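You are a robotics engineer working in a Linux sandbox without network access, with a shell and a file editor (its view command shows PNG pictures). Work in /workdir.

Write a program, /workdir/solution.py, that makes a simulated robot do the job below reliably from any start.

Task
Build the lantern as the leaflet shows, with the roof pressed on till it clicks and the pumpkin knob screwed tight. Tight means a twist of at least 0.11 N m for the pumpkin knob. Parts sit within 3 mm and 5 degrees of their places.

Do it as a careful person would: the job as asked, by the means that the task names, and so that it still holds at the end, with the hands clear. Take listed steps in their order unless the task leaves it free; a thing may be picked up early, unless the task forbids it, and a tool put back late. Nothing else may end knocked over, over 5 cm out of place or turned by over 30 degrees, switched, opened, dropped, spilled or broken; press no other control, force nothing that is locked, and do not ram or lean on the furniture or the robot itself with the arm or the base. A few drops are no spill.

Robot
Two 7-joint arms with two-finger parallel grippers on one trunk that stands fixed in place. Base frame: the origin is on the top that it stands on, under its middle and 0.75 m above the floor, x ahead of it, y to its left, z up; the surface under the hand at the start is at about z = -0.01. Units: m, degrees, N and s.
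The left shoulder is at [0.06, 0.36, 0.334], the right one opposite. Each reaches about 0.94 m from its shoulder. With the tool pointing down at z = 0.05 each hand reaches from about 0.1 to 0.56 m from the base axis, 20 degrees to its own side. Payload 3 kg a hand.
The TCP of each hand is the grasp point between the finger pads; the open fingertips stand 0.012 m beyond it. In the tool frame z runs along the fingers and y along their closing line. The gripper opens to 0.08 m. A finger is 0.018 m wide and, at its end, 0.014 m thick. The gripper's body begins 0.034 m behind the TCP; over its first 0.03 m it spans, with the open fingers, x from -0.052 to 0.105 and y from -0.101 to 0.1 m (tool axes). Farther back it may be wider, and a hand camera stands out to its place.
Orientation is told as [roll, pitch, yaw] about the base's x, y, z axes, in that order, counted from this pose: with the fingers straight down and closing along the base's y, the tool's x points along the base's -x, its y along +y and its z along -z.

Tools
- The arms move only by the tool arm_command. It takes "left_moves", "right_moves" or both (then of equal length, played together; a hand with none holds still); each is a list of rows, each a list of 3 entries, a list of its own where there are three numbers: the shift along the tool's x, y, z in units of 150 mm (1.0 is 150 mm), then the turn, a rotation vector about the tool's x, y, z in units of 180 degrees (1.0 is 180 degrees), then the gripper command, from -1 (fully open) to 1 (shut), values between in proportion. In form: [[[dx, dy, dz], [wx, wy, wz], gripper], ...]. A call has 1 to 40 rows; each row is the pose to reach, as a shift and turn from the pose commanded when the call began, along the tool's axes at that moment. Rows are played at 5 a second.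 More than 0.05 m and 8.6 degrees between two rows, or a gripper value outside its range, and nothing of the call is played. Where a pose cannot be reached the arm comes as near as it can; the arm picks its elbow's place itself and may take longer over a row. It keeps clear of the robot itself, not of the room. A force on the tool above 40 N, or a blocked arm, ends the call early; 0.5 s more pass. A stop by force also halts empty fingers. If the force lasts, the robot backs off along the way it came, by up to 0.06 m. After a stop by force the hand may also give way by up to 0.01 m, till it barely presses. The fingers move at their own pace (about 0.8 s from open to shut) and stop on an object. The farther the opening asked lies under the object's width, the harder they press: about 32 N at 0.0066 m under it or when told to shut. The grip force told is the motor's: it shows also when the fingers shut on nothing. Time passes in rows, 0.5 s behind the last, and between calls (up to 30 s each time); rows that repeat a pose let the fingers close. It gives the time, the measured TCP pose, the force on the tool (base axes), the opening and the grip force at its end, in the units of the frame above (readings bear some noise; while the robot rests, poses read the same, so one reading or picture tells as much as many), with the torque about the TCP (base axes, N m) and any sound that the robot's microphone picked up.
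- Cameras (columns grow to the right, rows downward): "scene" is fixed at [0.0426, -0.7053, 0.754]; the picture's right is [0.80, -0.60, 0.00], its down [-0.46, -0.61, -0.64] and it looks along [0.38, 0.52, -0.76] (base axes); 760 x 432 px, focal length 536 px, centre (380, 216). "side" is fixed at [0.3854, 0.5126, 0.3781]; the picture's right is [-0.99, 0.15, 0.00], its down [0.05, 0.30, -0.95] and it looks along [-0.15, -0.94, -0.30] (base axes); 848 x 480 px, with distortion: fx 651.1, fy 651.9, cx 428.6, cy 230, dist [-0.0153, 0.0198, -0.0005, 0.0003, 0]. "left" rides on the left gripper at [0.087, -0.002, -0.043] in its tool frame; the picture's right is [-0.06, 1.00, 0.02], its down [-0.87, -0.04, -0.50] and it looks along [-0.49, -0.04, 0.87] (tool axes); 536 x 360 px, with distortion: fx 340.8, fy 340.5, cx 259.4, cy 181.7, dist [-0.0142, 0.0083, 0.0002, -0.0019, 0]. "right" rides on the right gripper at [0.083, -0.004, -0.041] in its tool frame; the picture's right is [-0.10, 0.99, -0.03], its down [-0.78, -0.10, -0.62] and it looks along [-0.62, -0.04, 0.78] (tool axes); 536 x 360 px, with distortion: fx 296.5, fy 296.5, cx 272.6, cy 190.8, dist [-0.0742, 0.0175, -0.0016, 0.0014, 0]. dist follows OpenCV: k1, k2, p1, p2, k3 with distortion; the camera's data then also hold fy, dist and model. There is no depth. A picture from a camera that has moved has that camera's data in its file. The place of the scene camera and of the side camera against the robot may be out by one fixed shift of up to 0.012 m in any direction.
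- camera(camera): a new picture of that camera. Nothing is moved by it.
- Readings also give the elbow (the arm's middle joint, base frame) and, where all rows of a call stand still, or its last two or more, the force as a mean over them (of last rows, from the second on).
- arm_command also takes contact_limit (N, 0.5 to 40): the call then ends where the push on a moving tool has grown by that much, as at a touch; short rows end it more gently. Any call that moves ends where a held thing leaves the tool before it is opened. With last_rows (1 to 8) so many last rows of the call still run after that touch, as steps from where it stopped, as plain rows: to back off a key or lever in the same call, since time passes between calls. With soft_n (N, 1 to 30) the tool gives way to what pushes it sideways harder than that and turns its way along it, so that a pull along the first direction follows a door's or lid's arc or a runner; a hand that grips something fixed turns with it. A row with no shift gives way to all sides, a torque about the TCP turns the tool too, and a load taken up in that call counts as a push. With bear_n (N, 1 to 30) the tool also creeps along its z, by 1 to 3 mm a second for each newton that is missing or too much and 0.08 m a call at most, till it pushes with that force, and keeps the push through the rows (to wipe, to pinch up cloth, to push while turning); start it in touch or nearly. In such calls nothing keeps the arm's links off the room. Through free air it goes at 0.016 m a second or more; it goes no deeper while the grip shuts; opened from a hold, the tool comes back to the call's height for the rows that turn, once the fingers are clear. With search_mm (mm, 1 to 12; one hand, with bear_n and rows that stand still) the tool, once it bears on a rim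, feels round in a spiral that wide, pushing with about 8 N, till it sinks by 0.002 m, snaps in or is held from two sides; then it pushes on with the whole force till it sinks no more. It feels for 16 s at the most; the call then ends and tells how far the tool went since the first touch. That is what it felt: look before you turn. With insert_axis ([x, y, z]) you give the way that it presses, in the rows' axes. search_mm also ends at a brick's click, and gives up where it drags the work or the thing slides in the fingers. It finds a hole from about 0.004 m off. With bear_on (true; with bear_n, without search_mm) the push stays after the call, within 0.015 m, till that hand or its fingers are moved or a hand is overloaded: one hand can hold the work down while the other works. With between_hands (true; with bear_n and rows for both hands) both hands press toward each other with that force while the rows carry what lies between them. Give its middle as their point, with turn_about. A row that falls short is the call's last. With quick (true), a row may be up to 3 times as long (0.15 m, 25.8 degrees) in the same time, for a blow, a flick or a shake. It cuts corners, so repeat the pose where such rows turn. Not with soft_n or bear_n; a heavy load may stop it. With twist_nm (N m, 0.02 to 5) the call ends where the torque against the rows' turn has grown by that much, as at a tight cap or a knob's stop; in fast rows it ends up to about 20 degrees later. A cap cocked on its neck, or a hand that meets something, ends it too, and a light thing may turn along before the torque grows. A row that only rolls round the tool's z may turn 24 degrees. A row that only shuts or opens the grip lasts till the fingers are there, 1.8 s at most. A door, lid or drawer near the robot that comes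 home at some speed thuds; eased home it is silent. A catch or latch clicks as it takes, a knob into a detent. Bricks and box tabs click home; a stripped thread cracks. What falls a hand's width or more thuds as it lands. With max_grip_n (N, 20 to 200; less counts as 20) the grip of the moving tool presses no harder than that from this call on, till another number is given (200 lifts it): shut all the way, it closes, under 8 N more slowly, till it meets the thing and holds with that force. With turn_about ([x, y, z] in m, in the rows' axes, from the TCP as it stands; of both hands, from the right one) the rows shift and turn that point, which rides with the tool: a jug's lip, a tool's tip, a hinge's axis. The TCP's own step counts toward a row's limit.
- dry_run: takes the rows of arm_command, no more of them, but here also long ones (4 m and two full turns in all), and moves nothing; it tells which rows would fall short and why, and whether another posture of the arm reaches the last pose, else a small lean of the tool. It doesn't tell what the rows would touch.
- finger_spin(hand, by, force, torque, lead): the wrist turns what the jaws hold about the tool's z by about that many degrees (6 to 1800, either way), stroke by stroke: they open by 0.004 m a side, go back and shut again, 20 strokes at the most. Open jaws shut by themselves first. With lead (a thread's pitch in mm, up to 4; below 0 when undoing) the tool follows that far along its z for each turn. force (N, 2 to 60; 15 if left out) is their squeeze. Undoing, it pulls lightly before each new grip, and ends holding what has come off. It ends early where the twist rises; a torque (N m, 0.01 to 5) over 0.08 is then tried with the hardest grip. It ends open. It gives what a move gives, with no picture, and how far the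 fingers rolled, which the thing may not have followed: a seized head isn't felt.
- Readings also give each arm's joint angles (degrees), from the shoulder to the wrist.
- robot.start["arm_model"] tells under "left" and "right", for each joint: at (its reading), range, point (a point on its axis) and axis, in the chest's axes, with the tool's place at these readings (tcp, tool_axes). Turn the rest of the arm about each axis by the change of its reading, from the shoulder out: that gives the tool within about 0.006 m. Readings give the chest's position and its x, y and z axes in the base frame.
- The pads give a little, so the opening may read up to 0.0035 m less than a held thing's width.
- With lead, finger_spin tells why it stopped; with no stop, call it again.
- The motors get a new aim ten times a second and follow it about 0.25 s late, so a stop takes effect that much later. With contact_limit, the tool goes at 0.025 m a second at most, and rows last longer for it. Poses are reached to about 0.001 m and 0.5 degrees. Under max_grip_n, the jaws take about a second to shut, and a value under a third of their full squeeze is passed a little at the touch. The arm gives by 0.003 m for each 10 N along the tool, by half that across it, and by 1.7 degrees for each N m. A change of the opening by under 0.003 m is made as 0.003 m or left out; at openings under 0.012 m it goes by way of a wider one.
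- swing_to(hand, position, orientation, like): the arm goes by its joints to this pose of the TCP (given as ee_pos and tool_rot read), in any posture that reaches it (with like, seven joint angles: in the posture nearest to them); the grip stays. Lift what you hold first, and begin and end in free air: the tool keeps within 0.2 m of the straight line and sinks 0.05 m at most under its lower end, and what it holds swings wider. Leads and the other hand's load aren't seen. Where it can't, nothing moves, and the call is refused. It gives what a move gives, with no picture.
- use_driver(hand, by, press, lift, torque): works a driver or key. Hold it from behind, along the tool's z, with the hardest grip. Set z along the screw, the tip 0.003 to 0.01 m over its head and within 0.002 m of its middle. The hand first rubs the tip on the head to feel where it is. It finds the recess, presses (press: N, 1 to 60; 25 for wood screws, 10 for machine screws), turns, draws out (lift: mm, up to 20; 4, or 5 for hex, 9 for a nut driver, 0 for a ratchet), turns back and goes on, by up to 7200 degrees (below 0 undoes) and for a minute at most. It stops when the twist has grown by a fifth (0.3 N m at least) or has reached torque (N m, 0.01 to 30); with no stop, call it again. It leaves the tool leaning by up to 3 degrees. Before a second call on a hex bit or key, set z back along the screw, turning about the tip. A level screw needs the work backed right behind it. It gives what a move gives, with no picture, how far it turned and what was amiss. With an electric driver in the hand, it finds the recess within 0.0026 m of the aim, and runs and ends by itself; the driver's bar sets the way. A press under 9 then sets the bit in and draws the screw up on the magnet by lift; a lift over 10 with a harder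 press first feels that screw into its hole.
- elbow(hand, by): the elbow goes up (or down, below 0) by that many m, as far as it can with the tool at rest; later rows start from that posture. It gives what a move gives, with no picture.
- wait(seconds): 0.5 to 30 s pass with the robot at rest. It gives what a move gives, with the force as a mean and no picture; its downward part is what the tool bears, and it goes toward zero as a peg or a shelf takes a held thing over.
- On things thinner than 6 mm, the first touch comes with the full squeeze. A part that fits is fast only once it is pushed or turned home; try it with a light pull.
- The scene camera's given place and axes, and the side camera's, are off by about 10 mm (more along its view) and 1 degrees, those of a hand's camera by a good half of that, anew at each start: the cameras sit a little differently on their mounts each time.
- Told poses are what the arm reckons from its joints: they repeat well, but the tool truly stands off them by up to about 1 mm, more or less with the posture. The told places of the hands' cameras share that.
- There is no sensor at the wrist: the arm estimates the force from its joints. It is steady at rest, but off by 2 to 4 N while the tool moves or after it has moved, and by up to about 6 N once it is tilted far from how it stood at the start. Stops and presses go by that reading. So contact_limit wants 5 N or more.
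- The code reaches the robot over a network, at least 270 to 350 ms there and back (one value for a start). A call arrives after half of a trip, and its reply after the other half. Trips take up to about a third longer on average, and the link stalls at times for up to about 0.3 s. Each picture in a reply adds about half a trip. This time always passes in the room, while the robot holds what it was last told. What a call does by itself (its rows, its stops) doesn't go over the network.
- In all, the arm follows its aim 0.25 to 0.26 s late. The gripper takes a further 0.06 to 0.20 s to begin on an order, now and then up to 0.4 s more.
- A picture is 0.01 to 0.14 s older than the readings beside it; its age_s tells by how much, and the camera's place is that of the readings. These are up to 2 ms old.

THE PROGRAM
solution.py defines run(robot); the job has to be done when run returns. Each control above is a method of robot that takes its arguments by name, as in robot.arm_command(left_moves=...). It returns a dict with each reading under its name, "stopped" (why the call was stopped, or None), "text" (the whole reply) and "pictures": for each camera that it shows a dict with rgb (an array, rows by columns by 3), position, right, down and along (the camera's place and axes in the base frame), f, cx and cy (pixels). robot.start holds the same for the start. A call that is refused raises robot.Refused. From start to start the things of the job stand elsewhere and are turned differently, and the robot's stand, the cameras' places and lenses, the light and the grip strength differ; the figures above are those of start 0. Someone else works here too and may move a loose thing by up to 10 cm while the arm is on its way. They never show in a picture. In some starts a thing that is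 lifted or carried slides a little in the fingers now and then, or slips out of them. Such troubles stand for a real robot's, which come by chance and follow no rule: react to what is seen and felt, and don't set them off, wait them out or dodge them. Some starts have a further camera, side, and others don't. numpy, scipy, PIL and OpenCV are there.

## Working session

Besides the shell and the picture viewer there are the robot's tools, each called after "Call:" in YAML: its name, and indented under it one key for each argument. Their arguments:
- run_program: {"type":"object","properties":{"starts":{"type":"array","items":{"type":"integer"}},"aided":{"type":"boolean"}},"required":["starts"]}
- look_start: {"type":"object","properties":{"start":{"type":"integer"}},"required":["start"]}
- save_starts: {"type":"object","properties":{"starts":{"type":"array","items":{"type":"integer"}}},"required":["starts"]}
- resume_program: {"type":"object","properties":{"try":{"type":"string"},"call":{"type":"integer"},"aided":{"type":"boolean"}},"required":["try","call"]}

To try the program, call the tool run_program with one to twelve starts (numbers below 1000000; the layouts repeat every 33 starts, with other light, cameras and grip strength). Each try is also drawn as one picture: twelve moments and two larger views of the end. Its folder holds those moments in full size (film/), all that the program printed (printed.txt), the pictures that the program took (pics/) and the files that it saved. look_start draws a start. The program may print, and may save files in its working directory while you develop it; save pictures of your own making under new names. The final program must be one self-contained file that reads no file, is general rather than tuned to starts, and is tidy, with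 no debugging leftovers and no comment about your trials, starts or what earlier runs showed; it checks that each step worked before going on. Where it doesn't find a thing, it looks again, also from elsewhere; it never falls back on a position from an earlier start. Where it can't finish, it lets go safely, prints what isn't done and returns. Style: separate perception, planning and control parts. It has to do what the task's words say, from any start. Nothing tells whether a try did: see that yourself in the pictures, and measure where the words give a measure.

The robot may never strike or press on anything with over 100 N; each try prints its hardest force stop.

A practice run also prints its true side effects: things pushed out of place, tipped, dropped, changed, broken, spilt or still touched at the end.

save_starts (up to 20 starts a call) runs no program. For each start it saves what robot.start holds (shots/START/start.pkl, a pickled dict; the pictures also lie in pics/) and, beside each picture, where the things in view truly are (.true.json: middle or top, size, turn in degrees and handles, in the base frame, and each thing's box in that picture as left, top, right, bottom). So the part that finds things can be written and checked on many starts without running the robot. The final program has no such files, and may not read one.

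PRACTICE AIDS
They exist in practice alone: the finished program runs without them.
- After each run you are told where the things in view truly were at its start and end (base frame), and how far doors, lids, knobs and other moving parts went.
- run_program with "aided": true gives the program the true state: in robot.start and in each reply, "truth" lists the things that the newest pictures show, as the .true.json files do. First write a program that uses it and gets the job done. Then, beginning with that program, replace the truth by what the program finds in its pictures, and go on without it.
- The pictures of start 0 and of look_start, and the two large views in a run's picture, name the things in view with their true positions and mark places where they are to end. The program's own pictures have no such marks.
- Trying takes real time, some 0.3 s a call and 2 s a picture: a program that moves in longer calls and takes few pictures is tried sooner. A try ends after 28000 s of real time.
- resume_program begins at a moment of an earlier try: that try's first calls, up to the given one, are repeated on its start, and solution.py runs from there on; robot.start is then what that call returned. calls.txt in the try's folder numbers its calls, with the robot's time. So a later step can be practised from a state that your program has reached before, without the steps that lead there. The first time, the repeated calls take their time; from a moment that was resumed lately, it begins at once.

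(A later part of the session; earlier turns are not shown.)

```bash
cd /workdir && wc -l src/*.py exp/dev.py && cat src/00_head.py src/10_shapes.py src/12_parts.py src/14_kinematics.py src/15_robot.py
```

```text
   112 src/00_head.py
    95 src/10_shapes.py
    47 src/12_parts.py
    98 src/14_kinematics.py
    94 src/15_robot.py
   111 src/20_view.py
   133 src/22_belief.py
   112 src/24_search.py
    83 src/26_relief.py
   112 src/28_scene.py
   143 src/30_space.py
   265 src/32_planner.py
    96 src/40_rig.py
   133 src/42_mover.py
   277 src/44_builder.py
    49 exp/dev.py
  1960 total
"""Builds the toy lantern: candle, four panes, roof and pumpkin knob.

The file has four parts: geometry, perception, planning and control.
Lengths are in metres and angles in radians, except where the robot is spoken to.
"""
import itertools
from collections import namedtuple

import cv2
import numpy as np
from scipy import ndimage
from scipy.optimize import linear_sum_assignment
from scipy.spatial import ConvexHull, cKDTree
from scipy.spatial.transform import Rotation

# ======================================================================================
# GEOMETRY
# ======================================================================================

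MM = 0.001
DEG = np.pi / 180
HANDS = ("left", "right")
UP = np.array([0.0, 0.0, 1.0])
TOOL_DOWN = np.diag([-1.0, 1.0, -1.0])
TABLE = np.array([(-0.1, -1.0), (0.7, 0.5)])  # the corners of the area that is searched
FENCE = np.array([(-0.4, -1.0), (0.62, 0.9)])  # the arms stay in here, clear of the walls
TALLEST = 0.28  # no thing on the table is higher


def other(hand):
    return HANDS[1 - HANDS.index(hand)]


def wrap(angle, period=2 * np.pi):
    return (angle + period / 2) % period - period / 2


def unit(v):
    return v / np.maximum(np.linalg.norm(v, axis=-1, keepdims=True), 1e-12)


def ramp(x, zero, one):
    return np.clip((x - zero) / (one - zero), 0, 1)


def turn(axis, angle):
    """Rotation matrices about coordinate axis 0, 1 or 2; the angle may be an array."""
    c, s = np.cos(angle), np.sin(angle)
    i, j = (axis + 1) % 3, (axis + 2) % 3
    rot = np.zeros(np.shape(angle) + (3, 3))
    rot[..., axis, axis] = 1
    rot[..., i, i], rot[..., j, j], rot[..., i, j], rot[..., j, i] = c, c, -s, s
    return rot


def rot_exp(vector):
    return Rotation.from_rotvec(vector).as_matrix()


def rot_log(rot):
    return Rotation.from_matrix(rot).as_rotvec()


def pose(position=(0, 0, 0), rot=np.eye(3)):
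    """4 x 4 poses from positions and rotations."""
    position, rot = np.asarray(position, float), np.asarray(rot, float)
    out = np.zeros(np.broadcast_shapes(position.shape[:-1], rot.shape[:-2]) + (4, 4))
    out[..., :3, :3], out[..., :3, 3], out[..., 3, 3] = rot, position, 1
    return out


def inverse(p):
    rot = np.swapaxes(p[..., :3, :3], -1, -2)
    return pose(-(rot @ p[..., :3, 3:])[..., 0], rot)


def apply(p, points):
    return np.asarray(points) @ p[:3, :3].T + p[:3, 3]


def shifted(p, shift):
    """The pose moved along the base's axes."""
    return pose(p[..., :3, 3] + shift, p[..., :3, :3])


def nudge(step):
    """The pose for a step of three shifts and a rotation vector."""
    return pose(step[:3], rot_exp(step[3:]))


def upright(x, y, z, yaw=0.0):
    return pose((x, y, z), turn(2, yaw))


def yaw_of(p):
    return np.arctan2(p[1, 0], p[0, 0])


def lean_of(p):
    return np.arccos(np.clip(p[2, 2], -1, 1))


def gap(a, b):
    """Distance and angle between two poses."""
    return (np.linalg.norm(a[:3, 3] - b[:3, 3]),
            np.linalg.norm(rot_log(a[:3, :3].T @ b[:3, :3])))


def thinned(points, cell):
    return points[np.unique(np.round(points / cell), axis=0, return_index=True)[1]]


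class Solid:
    """A convex piece of a part, with its colour."""

    def __init__(self, colour, corners):
        self.colour, self.corners = colour, np.asarray(corners, float)
        self.breadth = np.median(np.ptp(self.corners, axis=0))
        hull = ConvexHull(self.corners)
        self.planes = np.unique(hull.equations.round(7), axis=0)
        face, k = np.nonzero(hull.neighbors > np.arange(len(hull.simplices))[:, None])
        sides = np.stack([hull.equations[face], hull.equations[hull.neighbors[face, k]]], 1)
        ends = np.stack([hull.simplices[face, (k + 1) % 3], hull.simplices[face, (k + 2) % 3]], 1)
        bent = (sides[:, 0, :3] * sides[:, 1, :3]).sum(1) < 1 - 1e-7
        self.sides, self.edges = sides[bent], self.corners[ends[bent]]

    def outline(self, eye, spacing):
        """Points of the outline as seen from the eye, and the outward direction at each."""
        facing = self.sides @ np.append(eye, 1) > 0
        rim = facing[:, 0] != facing[:, 1]
        start, along = self.edges[rim, 0], self.edges[rim, 1] - self.edges[rim, 0]
        normal = np.cross(along, unit(start - eye))
        length = np.linalg.norm(normal, axis=1)
        normal = unit(normal) * np.sign((normal * self.sides[rim, :, :3].sum(1)).sum(1))[:, None]
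        marks = np.arange(spacing / 2, length.sum(), spacing)
        edge = np.searchsorted(np.cumsum(length), marks).clip(0, len(length) - 1)
        share = 1 - (np.cumsum(length)[edge] - marks) / length[edge]
        return start[edge] + share[:, None] * along[edge], normal[edge]

    def skin(self, spacing=0.004):
        """Points all over the surface."""
        axes = [np.linspace(low, high, int((high - low) / spacing) + 2)
                for low, high in zip(self.corners.min(0), self.corners.max(0))]
        points = np.stack(np.meshgrid(*axes), -1).reshape(-1, 3)
        height = (points @ self.planes[:, :3].T + self.planes[:, 3]).max(1)
        return np.vstack([self.corners, points[(height < 0.2 * spacing) & (height > -0.8 * spacing)]])

    def entry(self, eye, points):
        """Where the rays to the points enter the solid, as a share of the way (inf: nowhere)."""
        height = self.planes @ np.append(eye, 1)
        rate = (points - eye) @ self.planes[:, :3].T + 1e-15
        share = -height / rate
        first = np.where(rate < 0, share, 0).max(1)
        last = np.where(rate > 0, share, np.inf).min(1)
        return np.where(first < last, first, np.inf)


class Shape:
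    """A part as a set of solids. Its origin is the middle of its foot, with z up."""

    def __init__(self, *solids):
        self.solids = solids
        corners = np.vstack([s.corners for s in solids])
        self.low, self.high = corners.min(0), corners.max(0)
        self.middle = (self.low + self.high) / 2
        self.skin = np.vstack([s.skin() for s in solids])
        self.balls = np.insert(thinned(self.skin, 0.012), 3, 0.01, axis=1)
        self.radius = np.linalg.norm(corners - self.middle, axis=1).max()

    def first_hit(self, eye, points):
        """For each ray: the share of the way at which it meets the shape, and the colour there."""
        shares = np.array([s.entry(eye, points) for s in self.solids])
        return shares.min(0), np.array([s.colour for s in self.solids])[shares.argmin(0)]

    def hides(self, eye, points):
        near = np.linalg.norm(np.cross(unit(points - eye), self.middle - eye), axis=1) < self.radius
        near[near] = self.first_hit(eye, points[near])[0] < 1
        return near

    def outline(self, eye, spacing, rim):
        """The visible colour borders: points, outward directions and the colours inside."""
        solids = [s for s in self.solids if s is self.solids[0] or s.breadth > 3.5 * rim]
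        pieces = [s.outline(eye, spacing) for s in solids]
        points, outward = (np.vstack(x) for x in zip(*pieces))
        colours = np.concatenate([np.full(len(p[0]), s.colour) for p, s in zip(pieces, solids)])
        for beside in (0.05 * rim, rim):
            share, colour = self.first_hit(eye, points + beside * outward)
            shown = np.isinf(share) | ((share > 0.98) & (colour != colours))
            points, outward, colours = points[shown], outward[shown], colours[shown]
        return points, outward, colours


def block(colour, xs, ys, zs, yaw=0.0):
    return Solid(colour, np.array(list(itertools.product(xs, ys, zs))) @ turn(2, yaw).T)


def turned(colour, profile, sides=32):
    """A solid of revolution from (radius, height) pairs."""
    angles = np.arange(sides) * 2 * np.pi / sides
    return Solid(colour, [(r * np.cos(a), r * np.sin(a), z) for r, z in profile for a in angles])


def squared(colour, profile):
    """A solid with a square section from (half width, height) pairs."""
    return Solid(colour, [(x * w, y * w, z) for w, z in profile for x in (-1, 1) for y in (-1, 1)])


BLACK, STEEL, ORANGE, YELLOW, GREEN, PURPLE, CREAM, GOLD, WOOD, VIVID = range(10)
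FLOOR, RING_TOP, POST_TOP, SLOT, ROOF_SEAT = 0.014, 0.0205, 0.092, 0.048, 0.085
BOSS_TOP, STUD_TOP = 0.0534, 0.062
PANE_HALF, PANE_TOP = 0.0445, 0.077
HOLDER_SLOTS = [pose((0, y, 0.007)) for y in (-0.069, -0.023, 0.023, 0.069)]

# In the leaflet's order, which also runs clockwise round the frame as seen from above.
PANES = {"yellow pane": YELLOW, "purple pane": PURPLE, "green pane": GREEN, "orange pane": ORANGE}

# Where each part belongs, in the order of the work: (the part that takes it, its pose there).
SEATS = {"candle": ("frame", pose(FLOOR * UP)),
         **{name: ("frame", pose(rot=turn(2, -k * np.pi / 2)) @ pose((0, SLOT, FLOOR))) for k, name in enumerate(PANES)},
         "roof": ("frame", pose(ROOF_SEAT * UP)), "knob": ("roof", pose(BOSS_TOP * UP))}


def frame_shape():
    solids = [squared(BLACK, [(0.058, 0), (0.058, FLOOR - MM), (0.057, FLOOR)]),
              turned(GOLD, [(0.0235, RING_TOP - 0.3 * MM), (0.0235, RING_TOP)], 48),
              turned(BLACK, [(0.0195, RING_TOP), (0.0195, RING_TOP + 0.01 * MM)], 48)]
    post, height = (0.045, 0.055), (FLOOR, POST_TOP - 0.3 * MM)
    for yaw in np.arange(4) * np.pi / 2:
        solids.append(block(BLACK, post, post, height, yaw))
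        for rib in ((0.0415, 0.046), (0.05, 0.055)):
            solids.append(block(BLACK, (0.0415, 0.045), rib, height, yaw))
            solids.append(block(BLACK, rib, (0.0415, 0.045), height, yaw))
    return Shape(*solids)


SHAPES = {
    "frame": frame_shape(),
    "holder": Shape(block(WOOD, (-0.04, 0.04), (-0.088, 0.088), (0, 0.018))),
    "roof": Shape(squared(BLACK, [(0.061, 0), (0.061, 0.0095), (0.02, 0.033)]),
                  turned(BLACK, [(0.0176, 0.033), (0.0176, BOSS_TOP)]),
                  turned(STEEL, [(0.0025, BOSS_TOP), (0.0025, STUD_TOP)], 16)),
    "candle": Shape(turned(CREAM, [(0.019, 0), (0.019, 0.055)], 48),
                    turned(GOLD, [(0.002, 0.053), (0.0045, 0.06), (0.0007, 0.071)], 12)),
    "knob": Shape(turned(ORANGE, [(0.0157 * np.cos(a), 0.013 + 0.012 * np.sin(a))
                                  for a in np.linspace(-1.2, 1.2, 9)], 24),
                  turned(ORANGE, [(0.0098, 0), (0.0098, 0.006)], 24),
                  turned(GREEN, [(0.0026, 0.022), (0.0021, 0.029)], 12)),
    **{name: Shape(block(colour, (-PANE_HALF, PANE_HALF), (-0.0015, 0.0015), (0, PANE_TOP)))
       for name, colour in PANES.items()},
}
FULL_HOLDER = Shape(Solid(VIVID, SHAPES["holder"].solids[0].corners),
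                    *(Solid(VIVID, apply(slot, SHAPES["green pane"].solids[0].corners)) for slot in HOLDER_SLOTS))


class Kinematics:
    """One arm. Joint vectors follow its Denavit-Hartenberg table, not the readings."""

    UPPER, FORE, CRANK, WRIST, TOOL = 0.316, 0.384, 0.0825, 0.088, 0.207
    CHAIN = ((0, 0, 0), (0, 0, -90), (0, UPPER, 90), (CRANK, 0, 90),
             (-CRANK, FORE, -90), (0, 0, 90), (WRIST, 0, 90))
    ZERO = np.array([0, 0, 0, 0, 0, 180, 0]) * DEG
    FLANGE = pose((0, 0, TOOL), turn(2, np.pi))

    def __init__(self, hand, start):
        model = start["arm_model"][hand]
        self.shoulder = np.add(start["chest position"], model["point"][0])
        mirror = np.sign(model["axis"][0][2])
        self.signs = np.array([mirror, 1, mirror, -1, mirror, -1, mirror])
        ends = self.from_reading(np.transpose(model["range"]))
        self.low, self.high = ends.min(0), ends.max(0)
        self.links = [pose((a, 0, 0), turn(0, twist * DEG)) @ pose((0, 0, d))
                      for a, d, twist in self.CHAIN]

    def from_reading(self, degrees):
        return np.asarray(degrees) * DEG * self.signs + self.ZERO

    def to_reading(self, q):
        return (q - self.ZERO) * self.signs / DEG

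    def frames(self, q):
        """Poses of the seven links and the tool, shaped (..., 8, 4, 4)."""
        frame, out = pose(self.shoulder), []
        for i, link in enumerate(self.links):
            frame = frame @ link @ pose(rot=turn(2, q[..., i]))
            out.append(frame)
        return np.stack(out + [frame @ self.FLANGE], axis=-3)

    def tool(self, q):
        return self.frames(q)[..., 7, :, :]

    def margin(self, q):
        """The angle left to the nearest joint limit."""
        return np.minimum(q - self.low, self.high - q).min(-1)

    def solve(self, tools, step=4 * DEG):
        """All postures for the tool poses, sampled over the last joint: (pose index, joints)."""
        a, d3, d5 = self.CRANK, self.UPPER, self.FORE
        rolls = np.arange(self.low[6] + step / 2, self.high[6], step)
        index = np.repeat(np.arange(len(tools)), len(rolls))
        q7 = np.tile(rolls, len(tools))
        last = (tools @ inverse(self.FLANGE))[index]
        rot6 = last[:, :3, :3] @ turn(2, -q7) @ turn(0, -np.pi / 2)
        to_shoulder = self.shoulder - last[:, :3, 3] + self.WRIST * rot6[:, :, 0]
        v = np.einsum("nij,ni->nj", rot6, to_shoulder)
        k_cos, k_sin = d3 * d5 - a * a, -a * (d3 + d5)
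        bend = ((v ** 2).sum(1) - 2 * a * a - d3 * d3 - d5 * d5) / (2 * np.hypot(k_cos, k_sin))
        q4 = np.arctan2(k_sin, k_cos) - np.arccos(np.clip(bend, -1, 1))
        u, w = a - a * np.cos(q4) - d3 * np.sin(q4), a * np.sin(q4) - d5 - d3 * np.cos(q4)
        ok = (abs(bend) < 1) & (abs(v[:, 2]) < u) & (q4 > self.low[3])
        index, q7, q4, rot6, v, u, w = (x[ok] for x in (index, q7, q4, rot6, v, u, w))
        found = []
        twist = np.arcsin(v[:, 2] / u)
        for q5 in (twist, wrap(np.pi - twist)):
            q6 = np.arctan2(w, u * np.cos(q5)) - np.arctan2(v[:, 1], v[:, 0])
            rot3 = (rot6 @ turn(2, -q6) @ turn(0, -np.pi / 2) @ turn(2, -q5) @ turn(0, np.pi / 2)
                    @ turn(2, -q4) @ turn(0, -np.pi / 2))
            for s in (1, -1):
                found.append(np.stack([np.arctan2(s * rot3[:, 1, 2], s * rot3[:, 0, 2]),
                                       s * np.arccos(np.clip(rot3[:, 2, 2], -1, 1)),
                                       np.arctan2(s * rot3[:, 2, 1], -s * rot3[:, 2, 0]),
                                       q4, q5, q6 % (2 * np.pi), q7], axis=1))
        q, index = np.concatenate(found), np.tile(index, 4)
        ok = self.margin(q) > 0
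        return index[ok], q[ok]

    def follow(self, q, tools, ease=0):
        """The postures nearest to q that reach the tool poses, and whether they do.

        For the first ease rounds the upper arm and the forearm untwist on the way.
        """
        for remaining in range(4 + ease, -1, -1):
            frames = self.frames(q)
            now = frames[:, 7]
            spin = 0.5 * np.cross(now[:, :3, :3], tools[:, :3, :3], axis=1).sum(2)
            error = np.hstack([tools[:, :3, 3] - now[:, :3, 3], spin])
            if not remaining:
                return q, np.linalg.norm(error, axis=1) < MM
            axes = frames[:, :7, :3, 2]
            jac = np.concatenate([np.cross(axes, now[:, None, :3, 3] - frames[:, :7, :3, 3]), axes], 2)
            wish = np.clip(-q, -0.3, 0.3) * (0, 0, 1, 0, 1, 0, 0) * (remaining > 4)
            error -= (wish[:, None] @ jac)[:, 0]
            gram = np.swapaxes(jac, 1, 2) @ jac + 1e-5 * np.eye(6)
            q = q + np.clip(wish + (jac @ np.linalg.solve(gram, error[..., None]))[..., 0], -0.4, 0.4)

    def untwisted(self, q, tools):
        """Other postures for the same tool poses, with the elbow as upright as it goes."""
        wrists = self.frames(q)[:, 4, :3, 3] - self.shoulder
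        seeds = q * (0, 0, 0, 1, 0, 1, 1)
        seeds[:, 0] = np.arctan2(wrists[:, 1], wrists[:, 0])
        return self.follow(seeds, tools, ease=6)[0]


def beads(start, end, radius, count):
    """A row of balls (x, y, z, radius)."""
    return np.column_stack([np.linspace(start, end, count), np.full(count, radius)])


def carried(poses, balls):
    """The balls as they lie under each of the poses."""
    centres = balls[:, :3] @ np.swapaxes(poses[..., :3, :3], -1, -2) + poses[..., None, :3, 3]
    return np.concatenate([centres, np.broadcast_to(balls[:, 3:], centres.shape[:-1] + (1,))], -1)


def between(first, second):
    """The least gap between two sets of balls."""
    a, b = first[..., :3], np.swapaxes(second[..., :3], -1, -2)
    squares = (a * a).sum(-1)[..., None] + (b * b).sum(-2)[..., None, :] - 2 * a @ b
    return (np.sqrt(squares.clip(0)) - first[..., 3:] - second[..., None, :, 3]).min((-1, -2))


def ball_depth(balls, eye, directions):
    """How far the rays run from the eye before they meet a ball (inf: never)."""
    centres = balls[:, :3] - eye
    along = directions @ centres.T
    inside = balls[:, 3] ** 2 - (centres ** 2).sum(1) + along ** 2
    entry = along - np.sqrt(inside.clip(0))
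    return np.where((inside > 0) & (entry > 0.01), entry, np.inf).min(-1)


def tool_pose(reading, hand):
    rot = Rotation.from_euler("xyz", reading[hand + "_tool_rot"], degrees=True).as_matrix()
    return pose(reading[hand + "_ee_pos"], rot @ TOOL_DOWN)


def camera_pose(picture):
    axes = np.stack([picture["right"], picture["down"], picture["along"]], axis=1)
    return pose(picture["position"], Rotation.from_matrix(axes).as_matrix())


POLE = np.vstack([beads((0, 0, 0.12), (-0.25, 0, 0.9), 0.033, 22),
                  beads((-0.24, -0.04, 0.97), (-0.24, 0.04, 0.97), 0.16, 2)])
POLE_FOOT = Shape(turned(BLACK, [(0.06, 0), (0.047, 0.08)]), block(BLACK, (-0.11, 0.068), (-0.04, 0.04), (0.1, 0.124)))
TRUNK = np.vstack([POLE, beads((0, 0, 0.015), (0, 0, 0.075), 0.06, 3),
                   beads((0.04, 0, 0.11), (-0.08, 0, 0.11), 0.042, 4)])


class Arm(Kinematics):
    """An arm with its body as balls. The links are the right arm's; the left arm is its mirror image."""

    LINKS = [np.vstack(rows) for rows in (
        [beads((0, -0.075, 0), (0, -0.02, 0), 0.06, 2)],
        [beads((0, 0, 0.02), (0, -0.012, 0.077), 0.065, 2), beads((0, -0.07, 0.03), (0, -0.18, 0), 0.062, 3)],
        [beads((0, 0, -0.1), (0.04, 0.03, -0.04), 0.06, 2), beads((0.08, 0.02, 0), (0.078, 0.058, 0), 0.06, 2)],
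        [beads((0, 0, 0.02), (0, 0, 0.06), 0.056, 2), beads((-0.05, 0.04, 0.025), (-0.082, 0.1, 0), 0.06, 2)],
        [beads((0, 0, -0.22), (0, 0.035, -0.18), 0.056, 2), beads((0, 0.075, -0.14), (0, 0.09, -0.05), 0.04, 3),
         beads((0, 0.04, 0), (0, 0.08, 0), 0.053, 2)],
        [beads((0, 0, 0.008), (0.045, 0, 0), 0.053, 2), beads((0.088, 0.035, 0), (0.088, -0.015, 0), 0.05, 2)])]
    FOOT = np.vstack([beads((0, 0, -0.22), (0, 0, -0.04), 0.062, 6), beads((0, 0, -0.3), (0, 0, -0.26), 0.072, 2),
                      beads((-0.09, 0, -0.3), (-0.04, 0, -0.3), 0.082, 2)])
    KEEP_OUT = np.array([(0.005, 0, -0.21, 0.092), (0.005, 0, -0.29, 0.083)])  # the robot lets no hand in here
    HAND = np.vstack([beads((-0.008, -0.09, -0.046), (-0.008, 0.09, -0.046), 0.013, 13),
                      beads((0.008, -0.09, -0.046), (0.008, 0.09, -0.046), 0.013, 13),
                      beads((0, -0.078, -0.078), (0, 0.078, -0.078), 0.031, 7),
                      beads((0, 0, -0.105), (0, 0, -0.14), 0.047, 2),
                      beads((0, 0.045, -0.127), (0, 0.068, -0.125), 0.027, 2),
                      beads((-0.038, 0, -0.054), (-0.038, 0, -0.074), 0.021, 2)])
    ROUGH_HAND = np.vstack([beads((0, -0.06, -0.07), (0, 0.06, -0.07), 0.052, 3),
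                            beads((0, -0.03, -0.01), (0, 0.03, -0.01), 0.028, 2),
                            beads((0.05, 0, -0.07), (0.095, 0, -0.055), 0.028, 2),
                            beads((0, 0, -0.13), (0, 0.04, -0.125), 0.05, 2)])

    def __init__(self, hand, start):
        super().__init__(hand, start)
        self.outward = np.sign(self.shoulder[1])
        self.body = [balls * np.where(np.arange(4) == 1 + k % 2, -self.outward, 1) for k, balls in enumerate(self.LINKS)]
        self.bracket = inverse(tool_pose(start, hand)) @ camera_pose(start["pictures"][hand])
        camera = apply(self.bracket, (0, 0, -0.015))
        self.hand = np.vstack([self.HAND, beads((0.04, 0, -0.08), camera, 0.012, 4), beads(camera, camera, 0.023, 1)])
        self.foot = carried(pose(self.shoulder), self.FOOT)
        self.keep_out = carried(pose(self.shoulder), self.KEEP_OUT)
        self.plate = block(BLACK, (-0.16, 0.095), (-0.095, 0.095), (-MM, 0)).skin(0.008) + self.shoulder * (1, 1, 0)

    def gripper(self, opening):
        """The balls of the hand and its fingers, in the tool's frame."""
        tip, root = opening / 2 + 0.007, opening / 2 + 0.013
        return np.vstack([self.hand] + [rows for side in (-1, 1) for rows in (
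            beads((0, side * tip, 0.003), (0, side * tip, -0.007), 0.0095, 2),
            beads((0, side * root, -0.018), (0, side * root, -0.03), 0.014, 2))])

    def balls(self, q, hand=ROUGH_HAND):
        """The balls of the moving links from the shoulder out, then those given for the hand."""
        frames = self.frames(q)
        return np.concatenate([carried(frames[..., i, :, :], balls) for i, balls in enumerate(self.body)]
                              + [carried(frames[..., 7, :, :], hand)], axis=-2)
```

```bash
cd /workdir && cat src/30_space.py src/32_planner.py
```

```text
# ======================================================================================
# PLANNING
# ======================================================================================

def crowding(room, least, plenty):
    """A cost that is 0 with plenty of room, 1 with the least, and infinite below that."""
    return np.where(room < least, np.inf, ramp(room, plenty, least) ** 2)


def best_of_each(index, cost, count):
    """Positions of the cheapest finite entries for each value of the index."""
    order = np.lexsort((cost, index))
    rank = np.arange(len(order)) - np.searchsorted(index[order], index[order])
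    return order[(rank < count) & np.isfinite(cost[order])]


def joint_steps(start, end, step=3 * DEG):
    return np.linspace(start, end, int(abs(end - start).max() / step) + 2)


class Space:
    """Where one arm can go with the given balls on its tool, among points on the things and balls of the robot."""

    PLENTY = 0.04

    def __init__(self, arm, tool_balls, points, level, fixed_balls):
        self.arm, self.tool_balls, self.level, self.fixed = arm, tool_balls, level, fixed_balls
        self.tree = cKDTree(points, balanced_tree=False)
        self.top = points[:, 2].max(initial=level)

    def gaps(self, balls):
        """The gap between each ball and the table with the things on it."""
        gaps = np.minimum(balls[..., 2] - balls[..., 3] - self.level, self.PLENTY)
        low = balls[..., 2] - balls[..., 3] < self.top + self.PLENTY
        for chosen in (low & (balls[..., 3] < 0.025), low & (balls[..., 3] >= 0.025)):
            if chosen.any():
                near = balls[chosen]
                distance = self.tree.query(near[:, :3], eps=0.02,
                                           distance_upper_bound=near[:, 3].max() + self.PLENTY)[0]
                gaps[chosen] = np.minimum(gaps[chosen], distance - near[:, 3])
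        return gaps

    def hand_room(self, tools):
        """The gap round the hand. The small balls are the fingertips, which need less of it."""
        balls = carried(tools, self.tool_balls)
        return np.minimum((self.gaps(balls) * np.where(balls[..., 3] < 0.01, 3, 1)).min(-1),
                          between(balls, np.vstack([self.fixed, self.arm.keep_out])))

    def arm_room(self, q):
        """The gap between the links and everything else, the arm's own hand included."""
        balls = self.arm.balls(q)
        shoulder, links, forearm = balls[..., :7, :], balls[..., 7:26, :], balls[..., 15:26, :]
        return np.min([self.gaps(links).min(-1), between(links, self.fixed), between(forearm, self.arm.foot),
                       between(balls[..., 20:, :], shoulder),
                       (np.minimum(balls[..., :2] - FENCE[0], FENCE[1] - balls[..., :2])
                        - balls[..., 3:]).min((-1, -2))], axis=0)

    def awkwardness(self, q, roll=0.0):
        """The cost of a posture by itself; the last joint is to have that much roll to spare."""
        margins = np.minimum(q - self.arm.low, self.arm.high - q)
        margins[..., 6] -= roll
        return (crowding(margins, 1.5 * DEG, 20 * DEG).sum(-1) + crowding(-q[..., 3], 33 * DEG, 60 * DEG)
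                + 0.25 * (q[..., 2] ** 2 + q[..., 4] ** 2) + 0.2 * ramp(margins[..., 6], 90 * DEG, 0))

    def reach(self, tracks, roll=0.0):
        """The cost of each track of tool poses, and the postures along it."""
        room = self.hand_room(tracks[:, -1])
        room[room > 0] = self.hand_room(tracks[room > 0]).min(1)
        crowded = 2 * crowding(room, 0.002, 0.025)
        live = np.flatnonzero(np.isfinite(crowded))
        index, q = self.arm.solve(tracks[live, -1])
        eased = best_of_each(index, abs(q[:, 4]), 1)
        q = np.vstack([q, self.arm.untwisted(q[eased], tracks[live[index[eased]], -1])])
        index, cost = live[np.append(index, index[eased])], self.awkwardness(q, roll)
        postures = np.repeat(q[:, None], tracks.shape[1], axis=1)
        for k in reversed(range(tracks.shape[1])):
            kept = best_of_each(index, cost, 24 if k == tracks.shape[1] - 1 else 6)
            index, cost, postures = index[kept], cost[kept], postures[kept]
            q, reached = self.arm.follow(postures[:, k], tracks[index, k])
            here = self.awkwardness(q, roll) + crowding(self.arm_room(q), 0.012, self.PLENTY)
            postures[:, :k + 1], cost = q[:, None], np.maximum(cost, np.where(reached, here, np.inf))
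        kept = best_of_each(index, cost, 1)
        costs, best = np.full(len(tracks), np.inf), np.zeros(tracks.shape[:2] + (7,))
        costs[index[kept]], best[index[kept]] = cost[kept], postures[kept]
        return costs + crowded, best

    def swing_room(self, q):
        return np.minimum(self.arm_room(q), self.hand_room(self.arm.tool(q)))

    def route(self, start, goal, rng, avoided=()):
        """Postures to swing through, past the avoided ones and ending with the goal; None where no way is found."""
        ends = np.array([start, goal])
        end_rooms = self.swing_room(ends) - 0.002

        def clear(q):
            away = np.linalg.norm(q[:, None] - ends, axis=2)
            wide = [np.linalg.norm(q - bad, axis=1) > 0.5 * np.linalg.norm(bad - ends, axis=1).min() for bad in avoided]
            return np.all([self.swing_room(q) >= np.minimum((end_rooms + 0.03 * away).min(1), 0.025), *wide], axis=0)

        def joined(a, b):
            q = joint_steps(a, b)
            return bool(clear(q[len(q) // 8::len(q) // 4 + 1]).all() and clear(q).all())

        if joined(start, goal):
            return [goal]
        low, high = self.arm.low + 10 * DEG, self.arm.high - 10 * DEG
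        high[3] = -45 * DEG
        outbound, inbound = [], []
        for scatter in (10, 15, 20, 25, 30, 40, 50, 60):
            stops = start + rng.random((60, 1)) * (goal - start) + rng.normal(0, scatter * DEG, (60, 7))
            stops = stops.clip(low, high)
            stops = stops[clear(stops)]
            for stop in sorted(stops, key=lambda q: np.linalg.norm(q - ends, axis=1).sum()):
                leaves, arrives = joined(start, stop), joined(stop, goal)
                if leaves and arrives:
                    return [stop, goal]
                pairs = [(stop, q) for q in inbound[-8:]] * leaves + [(q, stop) for q in outbound[-8:]] * arrives
                for pair in pairs:
                    if joined(*pair):
                        return [*pair, goal]
                outbound += [stop] * leaves
                inbound += [stop] * arrives
        return None


def looking(eyes, target, downs):
    """Camera poses at the eyes that face the target, with the picture's down as near as can be to downs."""
    along = unit(target - eyes)
    right = unit(np.cross(downs, along))
    return pose(eyes, np.stack([right, np.cross(along, right), along], axis=-1))


def survey_poses(arm):
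    """Tool poses on a zigzag round the arm's foot, from the middle outward, looking down."""
    bearings = arm.outward * np.linspace(-75, 93, 13) * DEG
    radial = turn(2, bearings)[:, :, 0]
    outer = (np.arange(len(bearings)) % 2)[:, None]
    foot = arm.shoulder * (1, 1, 0)
    eyes, targets = foot + (0.26 + 0.07 * outer) * radial + 0.48 * UP, foot + (0.29 + 0.24 * outer) * radial
    over_table = (targets[:, 1] > TABLE[0, 1]) & (targets[:, 1] < TABLE[1, 1])
    return looking(eyes, targets, radial)[over_table] @ inverse(arm.bracket)


# height: of the grip on the part; width: of the part there; opening: of the fingers round it;
# lift: of the part over its seat when it arrives; entry: how deep it goes into the seat.
Handling = namedtuple("Handling", "height width opening lift entry")
HANDLING = {"candle": Handling(0.046, 0.038, 0.054, 0.11, RING_TOP - FLOOR),
            "roof": Handling(0.047, 0.035, 0.052, 0.05, POST_TOP - ROOF_SEAT),
            "knob": Handling(0.013, 0.03, 0.044, 0.045, STUD_TOP - BOSS_TOP),
            **dict.fromkeys(PANES, Handling(0.065, 0.003, 0.02, 0.11, POST_TOP - FLOOR))}
APPROACH, NEAR, HOP = 0.085, 0.03, 0.015

# A hand holds the named part with the grasp and brings it to the place; the postures start with a hover.
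Move = namedtuple("Move", "cost hand name grasp place postures")


def cheapest(moves):
    return min(moves, key=lambda move: move.cost, default=None)


def price(move, most=np.inf):
    return most if move is None else min(move.cost, most)


def grasps(name):
    """The ways to hold a part, plainest first: their costs, and tool poses all round it in its frame."""
    if name in PANES:
        tilts, rolls, shifts, depths = (0, 10, 20, 30, 45), (0,), (0, 15, 28), (0, 6)
    elif name == "knob":
        tilts, rolls, shifts, depths = (0, 10, 18, 24, 28, 36, 44, 52), (0, 8), (0, 4), (3.5, 8)
    elif name == "candle":
        tilts, rolls, shifts, depths = (0, 15, 25, 35, 45, 60), (0,), (0,), (0, 6)
    else:
        tilts, rolls, shifts, depths = (0, 10, 20), (0,), (0,), (0, 2.5)
    both_ways = (np.unique(np.outer(values, (-1, 1))) for values in (tilts, rolls, shifts))
    tilt, roll, shift, depth = np.array(list(itertools.product(*both_ways, depths))).T
    costs = 0.3 * (tilt != 0) + (tilt / 40) ** 2 + abs(roll) / 15 + np.sqrt(abs(shift) / 30) + (depth - depths[0]) / 8
    holds = (pose(np.outer(shift, (MM, 0, 0)) + HANDLING[name].height * UP, turn(0, roll * DEG) @ turn(1, tilt * DEG))
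             @ pose(np.outer(depth, MM * UP), TOOL_DOWN))
    turns = pose(rot=turn(2, np.linspace(0, 2 * np.pi, 2 if name in PANES else 24, endpoint=False)))
    return np.sort(costs), turns @ holds[np.argsort(costs), None]


def batches(costs, size):
    """Slices of growing length through rising costs, each with its least cost."""
    start = 0
    while start < len(costs):
        yield costs[start], slice(start, start + size)
        start, size = start + size, 2 * size


def standing(place):
    """The pose of a part that leans a little, once it is pushed upright."""
    return upright(*apply(place, 0.005 * UP) - 0.005 * UP, yaw_of(place))


def alike(name, place):
    """The poses in which the part looks the same as in this one."""
    return place @ pose(rot=turn(2, np.linspace(0, 2 * np.pi, SYMMETRY[name], endpoint=False)))


def backed(tool, distance):
    return tool @ pose(-distance * UP)


class Planner:
    """Chooses hands, grasps, postures and points of view."""

    def __init__(self, arms, scene):
        self.arms, self.scene = arms, scene
        self.refused = {hand: [] for hand in HANDS}
        shapes = np.array([(0, -25, 0, -115, 0, 95, 0), (0, -10, 0, -50, 0, 80, 0)]) * DEG
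        self.parks = {hand: np.array([shape + np.eye(7)[0] * arm.outward * bearing * DEG
                                      for shape in shapes for bearing in (0, 25, 50, 75, 100)])
                      for hand, arm in arms.items()}

    def space(self, hand, opening, other_q=None, without=()):
        """The room for one arm and its load; with no posture given, the other arm is expected to make way."""
        arm, neighbour, scene = self.arms[hand], self.arms[other(hand)], self.scene
        fixed, own = [POLE, neighbour.foot, neighbour.keep_out], [arm.gripper(opening)]
        if other_q is not None:
            fixed.append(neighbour.balls(other_q).reshape(-1, 4) + (0, 0, 0, 0.01))
        held = scene.held(hand)
        if held and held not in without:
            own.append(carried(inverse(scene.grasp(held)), SHAPES[held].balls))
        points = np.vstack([scene.obstacles([held, *without]), POLE_FOOT.skin, arm.plate, neighbour.plate])
        return Space(arm, np.vstack(own), points, scene.level() if len(scene.clutter) else TALLEST, np.vstack(fixed))

    def room_between(self, hand, postures, other_postures):
        """The gap between a run of postures of the hand's arm and each of the other arm's postures."""
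        balls = self.arms[hand].balls(postures)
        return np.stack([between(balls, rest).min(-1) for rest in self.arms[other(hand)].balls(other_postures)], -1)

    def resting_postures(self, hand, q, other_postures):
        """The postures in which the arm is out of the other's way, best first."""
        parks = self.parks[hand]
        costs = (3 * crowding(self.room_between(other(hand), other_postures, parks), 0.02, 0.15)
                 + 0.3 * np.linalg.norm(parks - q, axis=1))
        return parks[np.argsort(costs)[:np.isfinite(costs).sum()]]

    def _reach(self, hand, space, track, roll=0.0):
        tracks = np.stack(track, -3)
        flat = tracks.reshape((-1,) + tracks.shape[-3:])
        costs, postures = space.reach(flat, roll)
        live = np.isfinite(costs)
        costs[live] += crowding(self.room_between(hand, postures[live], self.parks[other(hand)]).max(-1), 0.025, 0.07)
        for tool in self.refused[hand]:
            costs += 8 * ramp(np.linalg.norm((flat[:, -1] - tool) * (1, 1, 1, 15), axis=(1, 2)), 0.5, 0)
        return costs.reshape(tracks.shape[:-3]), postures.reshape(tracks.shape[:-2] + (7,))

    def _picks(self, hand, space, name, source, holds):
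        tools = source @ holds
        costs, postures = self._reach(hand, space, [backed(tools, APPROACH), backed(tools, NEAR),
                                                    shifted(tools, HOP * UP), tools])
        live = np.isfinite(costs) & (tools[..., 2, 2] > -0.999) & (name not in PANES)
        for distance in (NEAR, APPROACH):
            swept = carried(shifted(source, HOP * UP - distance * tools[live, :3, 2]), SHAPES[name].balls)
            costs[live] += crowding(space.gaps(swept).min(-1), -0.003, 0.005)
        return costs, postures

    def _placings(self, hand, space, name, tools, final):
        screwed = final and name == "knob"
        track = [shifted(tools, share * HANDLING[name].lift * UP) for share in (1, 0.4, 0)]
        costs, postures = self._reach(hand, space, track, screwed * 70 * DEG)
        if final and name in ("roof", "knob"):
            square = (tools[..., 2, 2] < -np.cos(7 * DEG))
            costs += np.where(square, 0, np.inf if screwed else 4)
        return costs, postures

    def transfer(self, name, source, goal, final=True):
        """The best way to take the part at the source and set it down at the goal; either may be left out."""
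        best, (style_costs, styles) = None, grasps(name)
        spaces = {hand: self.space(hand, HANDLING[name].opening, without=[name]) for hand in HANDS}
        if name == "knob" and final and goal is not None:
            style_costs, styles = style_costs[:1], styles[:1]
        for (least, batch), (hand, space) in itertools.product(batches(style_costs, 1), spaces.items()):
            if least > price(best):
                break
            holds = styles[batch]
            costs, postures = np.zeros(holds.shape[:2]), np.zeros(holds.shape[:2])
            if source is not None:
                costs, postures = self._picks(hand, space, name, source, holds)
            live = np.isfinite(costs).any(1)
            if goal is not None and live.any():
                ends = self._placings(hand, space, name, goal @ holds[live], final)[0]
                costs[live] += np.tile(ends.reshape(len(ends), SYMMETRY[name], -1).min(1), SYMMETRY[name])
            costs += style_costs[batch, None]
            k = np.unravel_index(costs.argmin(), costs.shape)
            if costs[k] < price(best):
                best = Move(costs[k], hand, name, holds[k], goal, postures[k])
        return best

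    def free_spots(self, name, count):
        """Places where the part could stand clear of everything and is easy to reach."""
        spots = table_grid([(0.1, -0.75), (0.46, 0.3)], 0.01, self.scene.level()).reshape(-1, 3)
        points = np.vstack([self.scene.obstacles([name]), POLE_FOOT.skin] + [arm.plate for arm in self.arms.values()])
        room = cKDTree(points[:, :2]).query(spots[:, :2])[0] - np.linalg.norm(SHAPES[name].skin[:, :2], axis=1).max()
        reaches = np.array([np.linalg.norm((spots - arm.shoulder)[:, :2], axis=1) for arm in self.arms.values()])
        cost = crowding(room, 0.01, 0.07) + crowding(reaches.min(0), 0.2, 0.34) + ramp(reaches.max(0), 0.68, 0.79)
        chosen = []
        while len(chosen) < count and np.isfinite(cost).any():
            chosen.append(spots[cost.argmin()])
            cost[np.linalg.norm(spots - chosen[-1], axis=1) < 0.07] = np.inf
        return [pose(spot) for spot in chosen]

    def relay(self, name):
        """The best way to bring the part to a free spot from which it can be fitted."""
        source, seat = standing(self.scene.belief.place(name)), self.scene.seat(name)
        onward = [(price(self.transfer(name, spot, seat)), spot) for spot in self.free_spots(name, 8)]
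        best, pick = None, price(self.transfer(name, source, None))
        for cost, spot in sorted(onward, key=lambda entry: entry[0]):
            if cost + pick + 1 < price(best):
                move = self.transfer(name, source, spot, False)
                if cost + price(move) < price(best):
                    best = move._replace(cost=cost + move.cost)
        return best

    def trouble(self, name):
        """How hard it is to get the part to its seat. Only a pane cannot be set down on the way."""
        source, seat = standing(self.scene.belief.place(name)), self.scene.seat(name)
        ends = [(source, seat)] if name in PANES else [(source, None), (None, seat)]
        return sum(price(self.transfer(name, *pair), 20) * (1 + (pair[0] is None)) for pair in ends)

    def _drag(self, handle, shift):
        source, (style_costs, holds) = standing(self.scene.belief.place(handle)), grasps(handle)
        tools, moves = source @ holds[:15], []
        for hand in HANDS:
            track = [backed(tools, APPROACH), shifted(backed(tools, APPROACH), shift), shifted(tools, shift), tools]
            costs, postures = self._reach(hand, self.space(hand, HANDLING[handle].opening, without=[handle]), track)
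            costs += style_costs[:15, None]
            moves += [Move(costs[k], hand, handle, holds[k], shifted(source, shift), postures[k])
                      for k in zip(*np.nonzero(costs < np.inf))]
        return moves

    def _shifts(self, carrier):
        """Shifts that keep the frame or the holder near its place and clear of other things."""
        place = self.scene.belief.place(carrier)
        homeward = (self.scene.homes[carrier] - place[:3, 3]) * (1, 1, 0)
        if carrier == "holder":
            shifts = np.outer((-0.04, -0.025, 0.025, 0.04), place[:3, 1])
        else:
            shifts = homeward + turn(2, np.arange(8) * np.pi / 4) @ (0.036, 0, 0)
        around = np.vstack([self.scene.obstacles([carrier]), POLE_FOOT.skin] + [a.plate for a in self.arms.values()])
        tree, skin = cKDTree(around[:, :2]), apply(place, SHAPES[carrier].balls[:, :3])
        least = min(tree.query(skin[:, :2])[0].min(), 0.012)
        return [shift for shift in shifts if np.linalg.norm(shift - homeward) < 0.043
                and all(tree.query((skin + share * shift)[:, :2])[0].min() >= least for share in (0.5, 1))]

    def shove(self, name):
        """A short drag of the frame or the holder, by a part in it, that makes the part much easier to fit."""
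        belief, options = self.scene.belief, []
        now = self.trouble(name)
        if now < (5 if name in PANES else 9):
            return None
        for carrier in ("holder", "frame"):
            if belief.children(carrier):
                start = belief.poses[carrier]
                for shift in self._shifts(carrier):
                    belief.poses[carrier] = shifted(start, shift)
                    options.append((self.trouble(name), carrier, shift))
                belief.poses[carrier] = start
        for trouble, carrier, shift in sorted(options, key=lambda option: option[0]):
            if trouble < now - 2:
                handles = ["roof"] if "roof" in belief.children(carrier) else belief.children(carrier)
                move = cheapest(move for handle in handles for move in self._drag(handle, shift))
                if price(move) < now - 1:
                    return move
        return None

    def set_down(self, hand, name, place, final):
        """The best way to bring the held part to the place, or None."""
        goals, grasp = alike(name, place), self.scene.grasp(name)
        space = self.space(hand, HANDLING[name].width + 0.01, without=[name])
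        costs, postures = self._placings(hand, space, name, goals @ grasp, final)
        k = costs.argmin()
        return Move(costs[k], hand, name, grasp, goals[k], postures[k]) if costs[k] < np.inf else None

    def viewpoints(self, hand, q, other_postures, targets, distance, wish):
        """Postures from which the hand's camera sees the target points, best first.

        The wish gives a cost to each direction from the targets to the camera.
        """
        arm, middle = self.arms[hand], targets.mean(0)
        space = self.space(hand, 0.08, other_postures)
        bearing, rise, far = np.array(list(itertools.product(
            np.arange(0, 360, 20) * DEG, np.array([14, 27, 42, 58, 75]) * DEG, (1, 1.3, 1.75)))).T
        outward = (turn(2, bearing) @ turn(1, -rise))[:, :, 0]
        eyes = middle + distance * far[:, None] * outward
        rays = targets[:, None] + np.linspace(0.05, 0.9, 16)[:, None] * (eyes[:, None] - targets)[:, :, None]
        rays = np.pad(rays, ((0, 0),) * 3 + ((0, 1),))
        neighbour = self.arms[other(hand)]
        bodies = np.vstack([neighbour.foot, neighbour.balls(other_postures[-1], neighbour.hand)])
        hidden = (between(rays, bodies) < 0.003) | (space.gaps(rays[:, :, 7:]).min(-1) < 0.007)
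        merits = np.repeat(wish(outward) + 5 * hidden.mean(1) + 1.5 * (far - 1), 6)
        rolls = pose(rot=turn(2, np.arange(6) * np.pi / 3))
        tools = (looking(eyes, middle, -UP)[:, None] @ rolls @ inverse(arm.bracket)).reshape(-1, 4, 4)
        merits += crowding(space.hand_room(tools), 0.02, space.PLENTY)
        order, found = np.argsort(merits)[:np.isfinite(merits).sum()], []
        for least, batch in batches(merits[order], 40):
            if sum(cost < least + 1 for cost, _ in found) >= 4:
                break
            costs, postures = space.reach(tools[order[batch], None])
            costs += merits[order[batch]] + 0.12 * np.linalg.norm(postures[:, 0] - q, axis=1)
            costs += crowding(space.arm_room(postures[:, 0]), 0.025, space.PLENTY)
            found += [entry for entry in zip(costs, postures[:, 0]) if entry[0] < np.inf]
        return [posture for _, posture in sorted(found, key=lambda entry: entry[0])[:6]]
```

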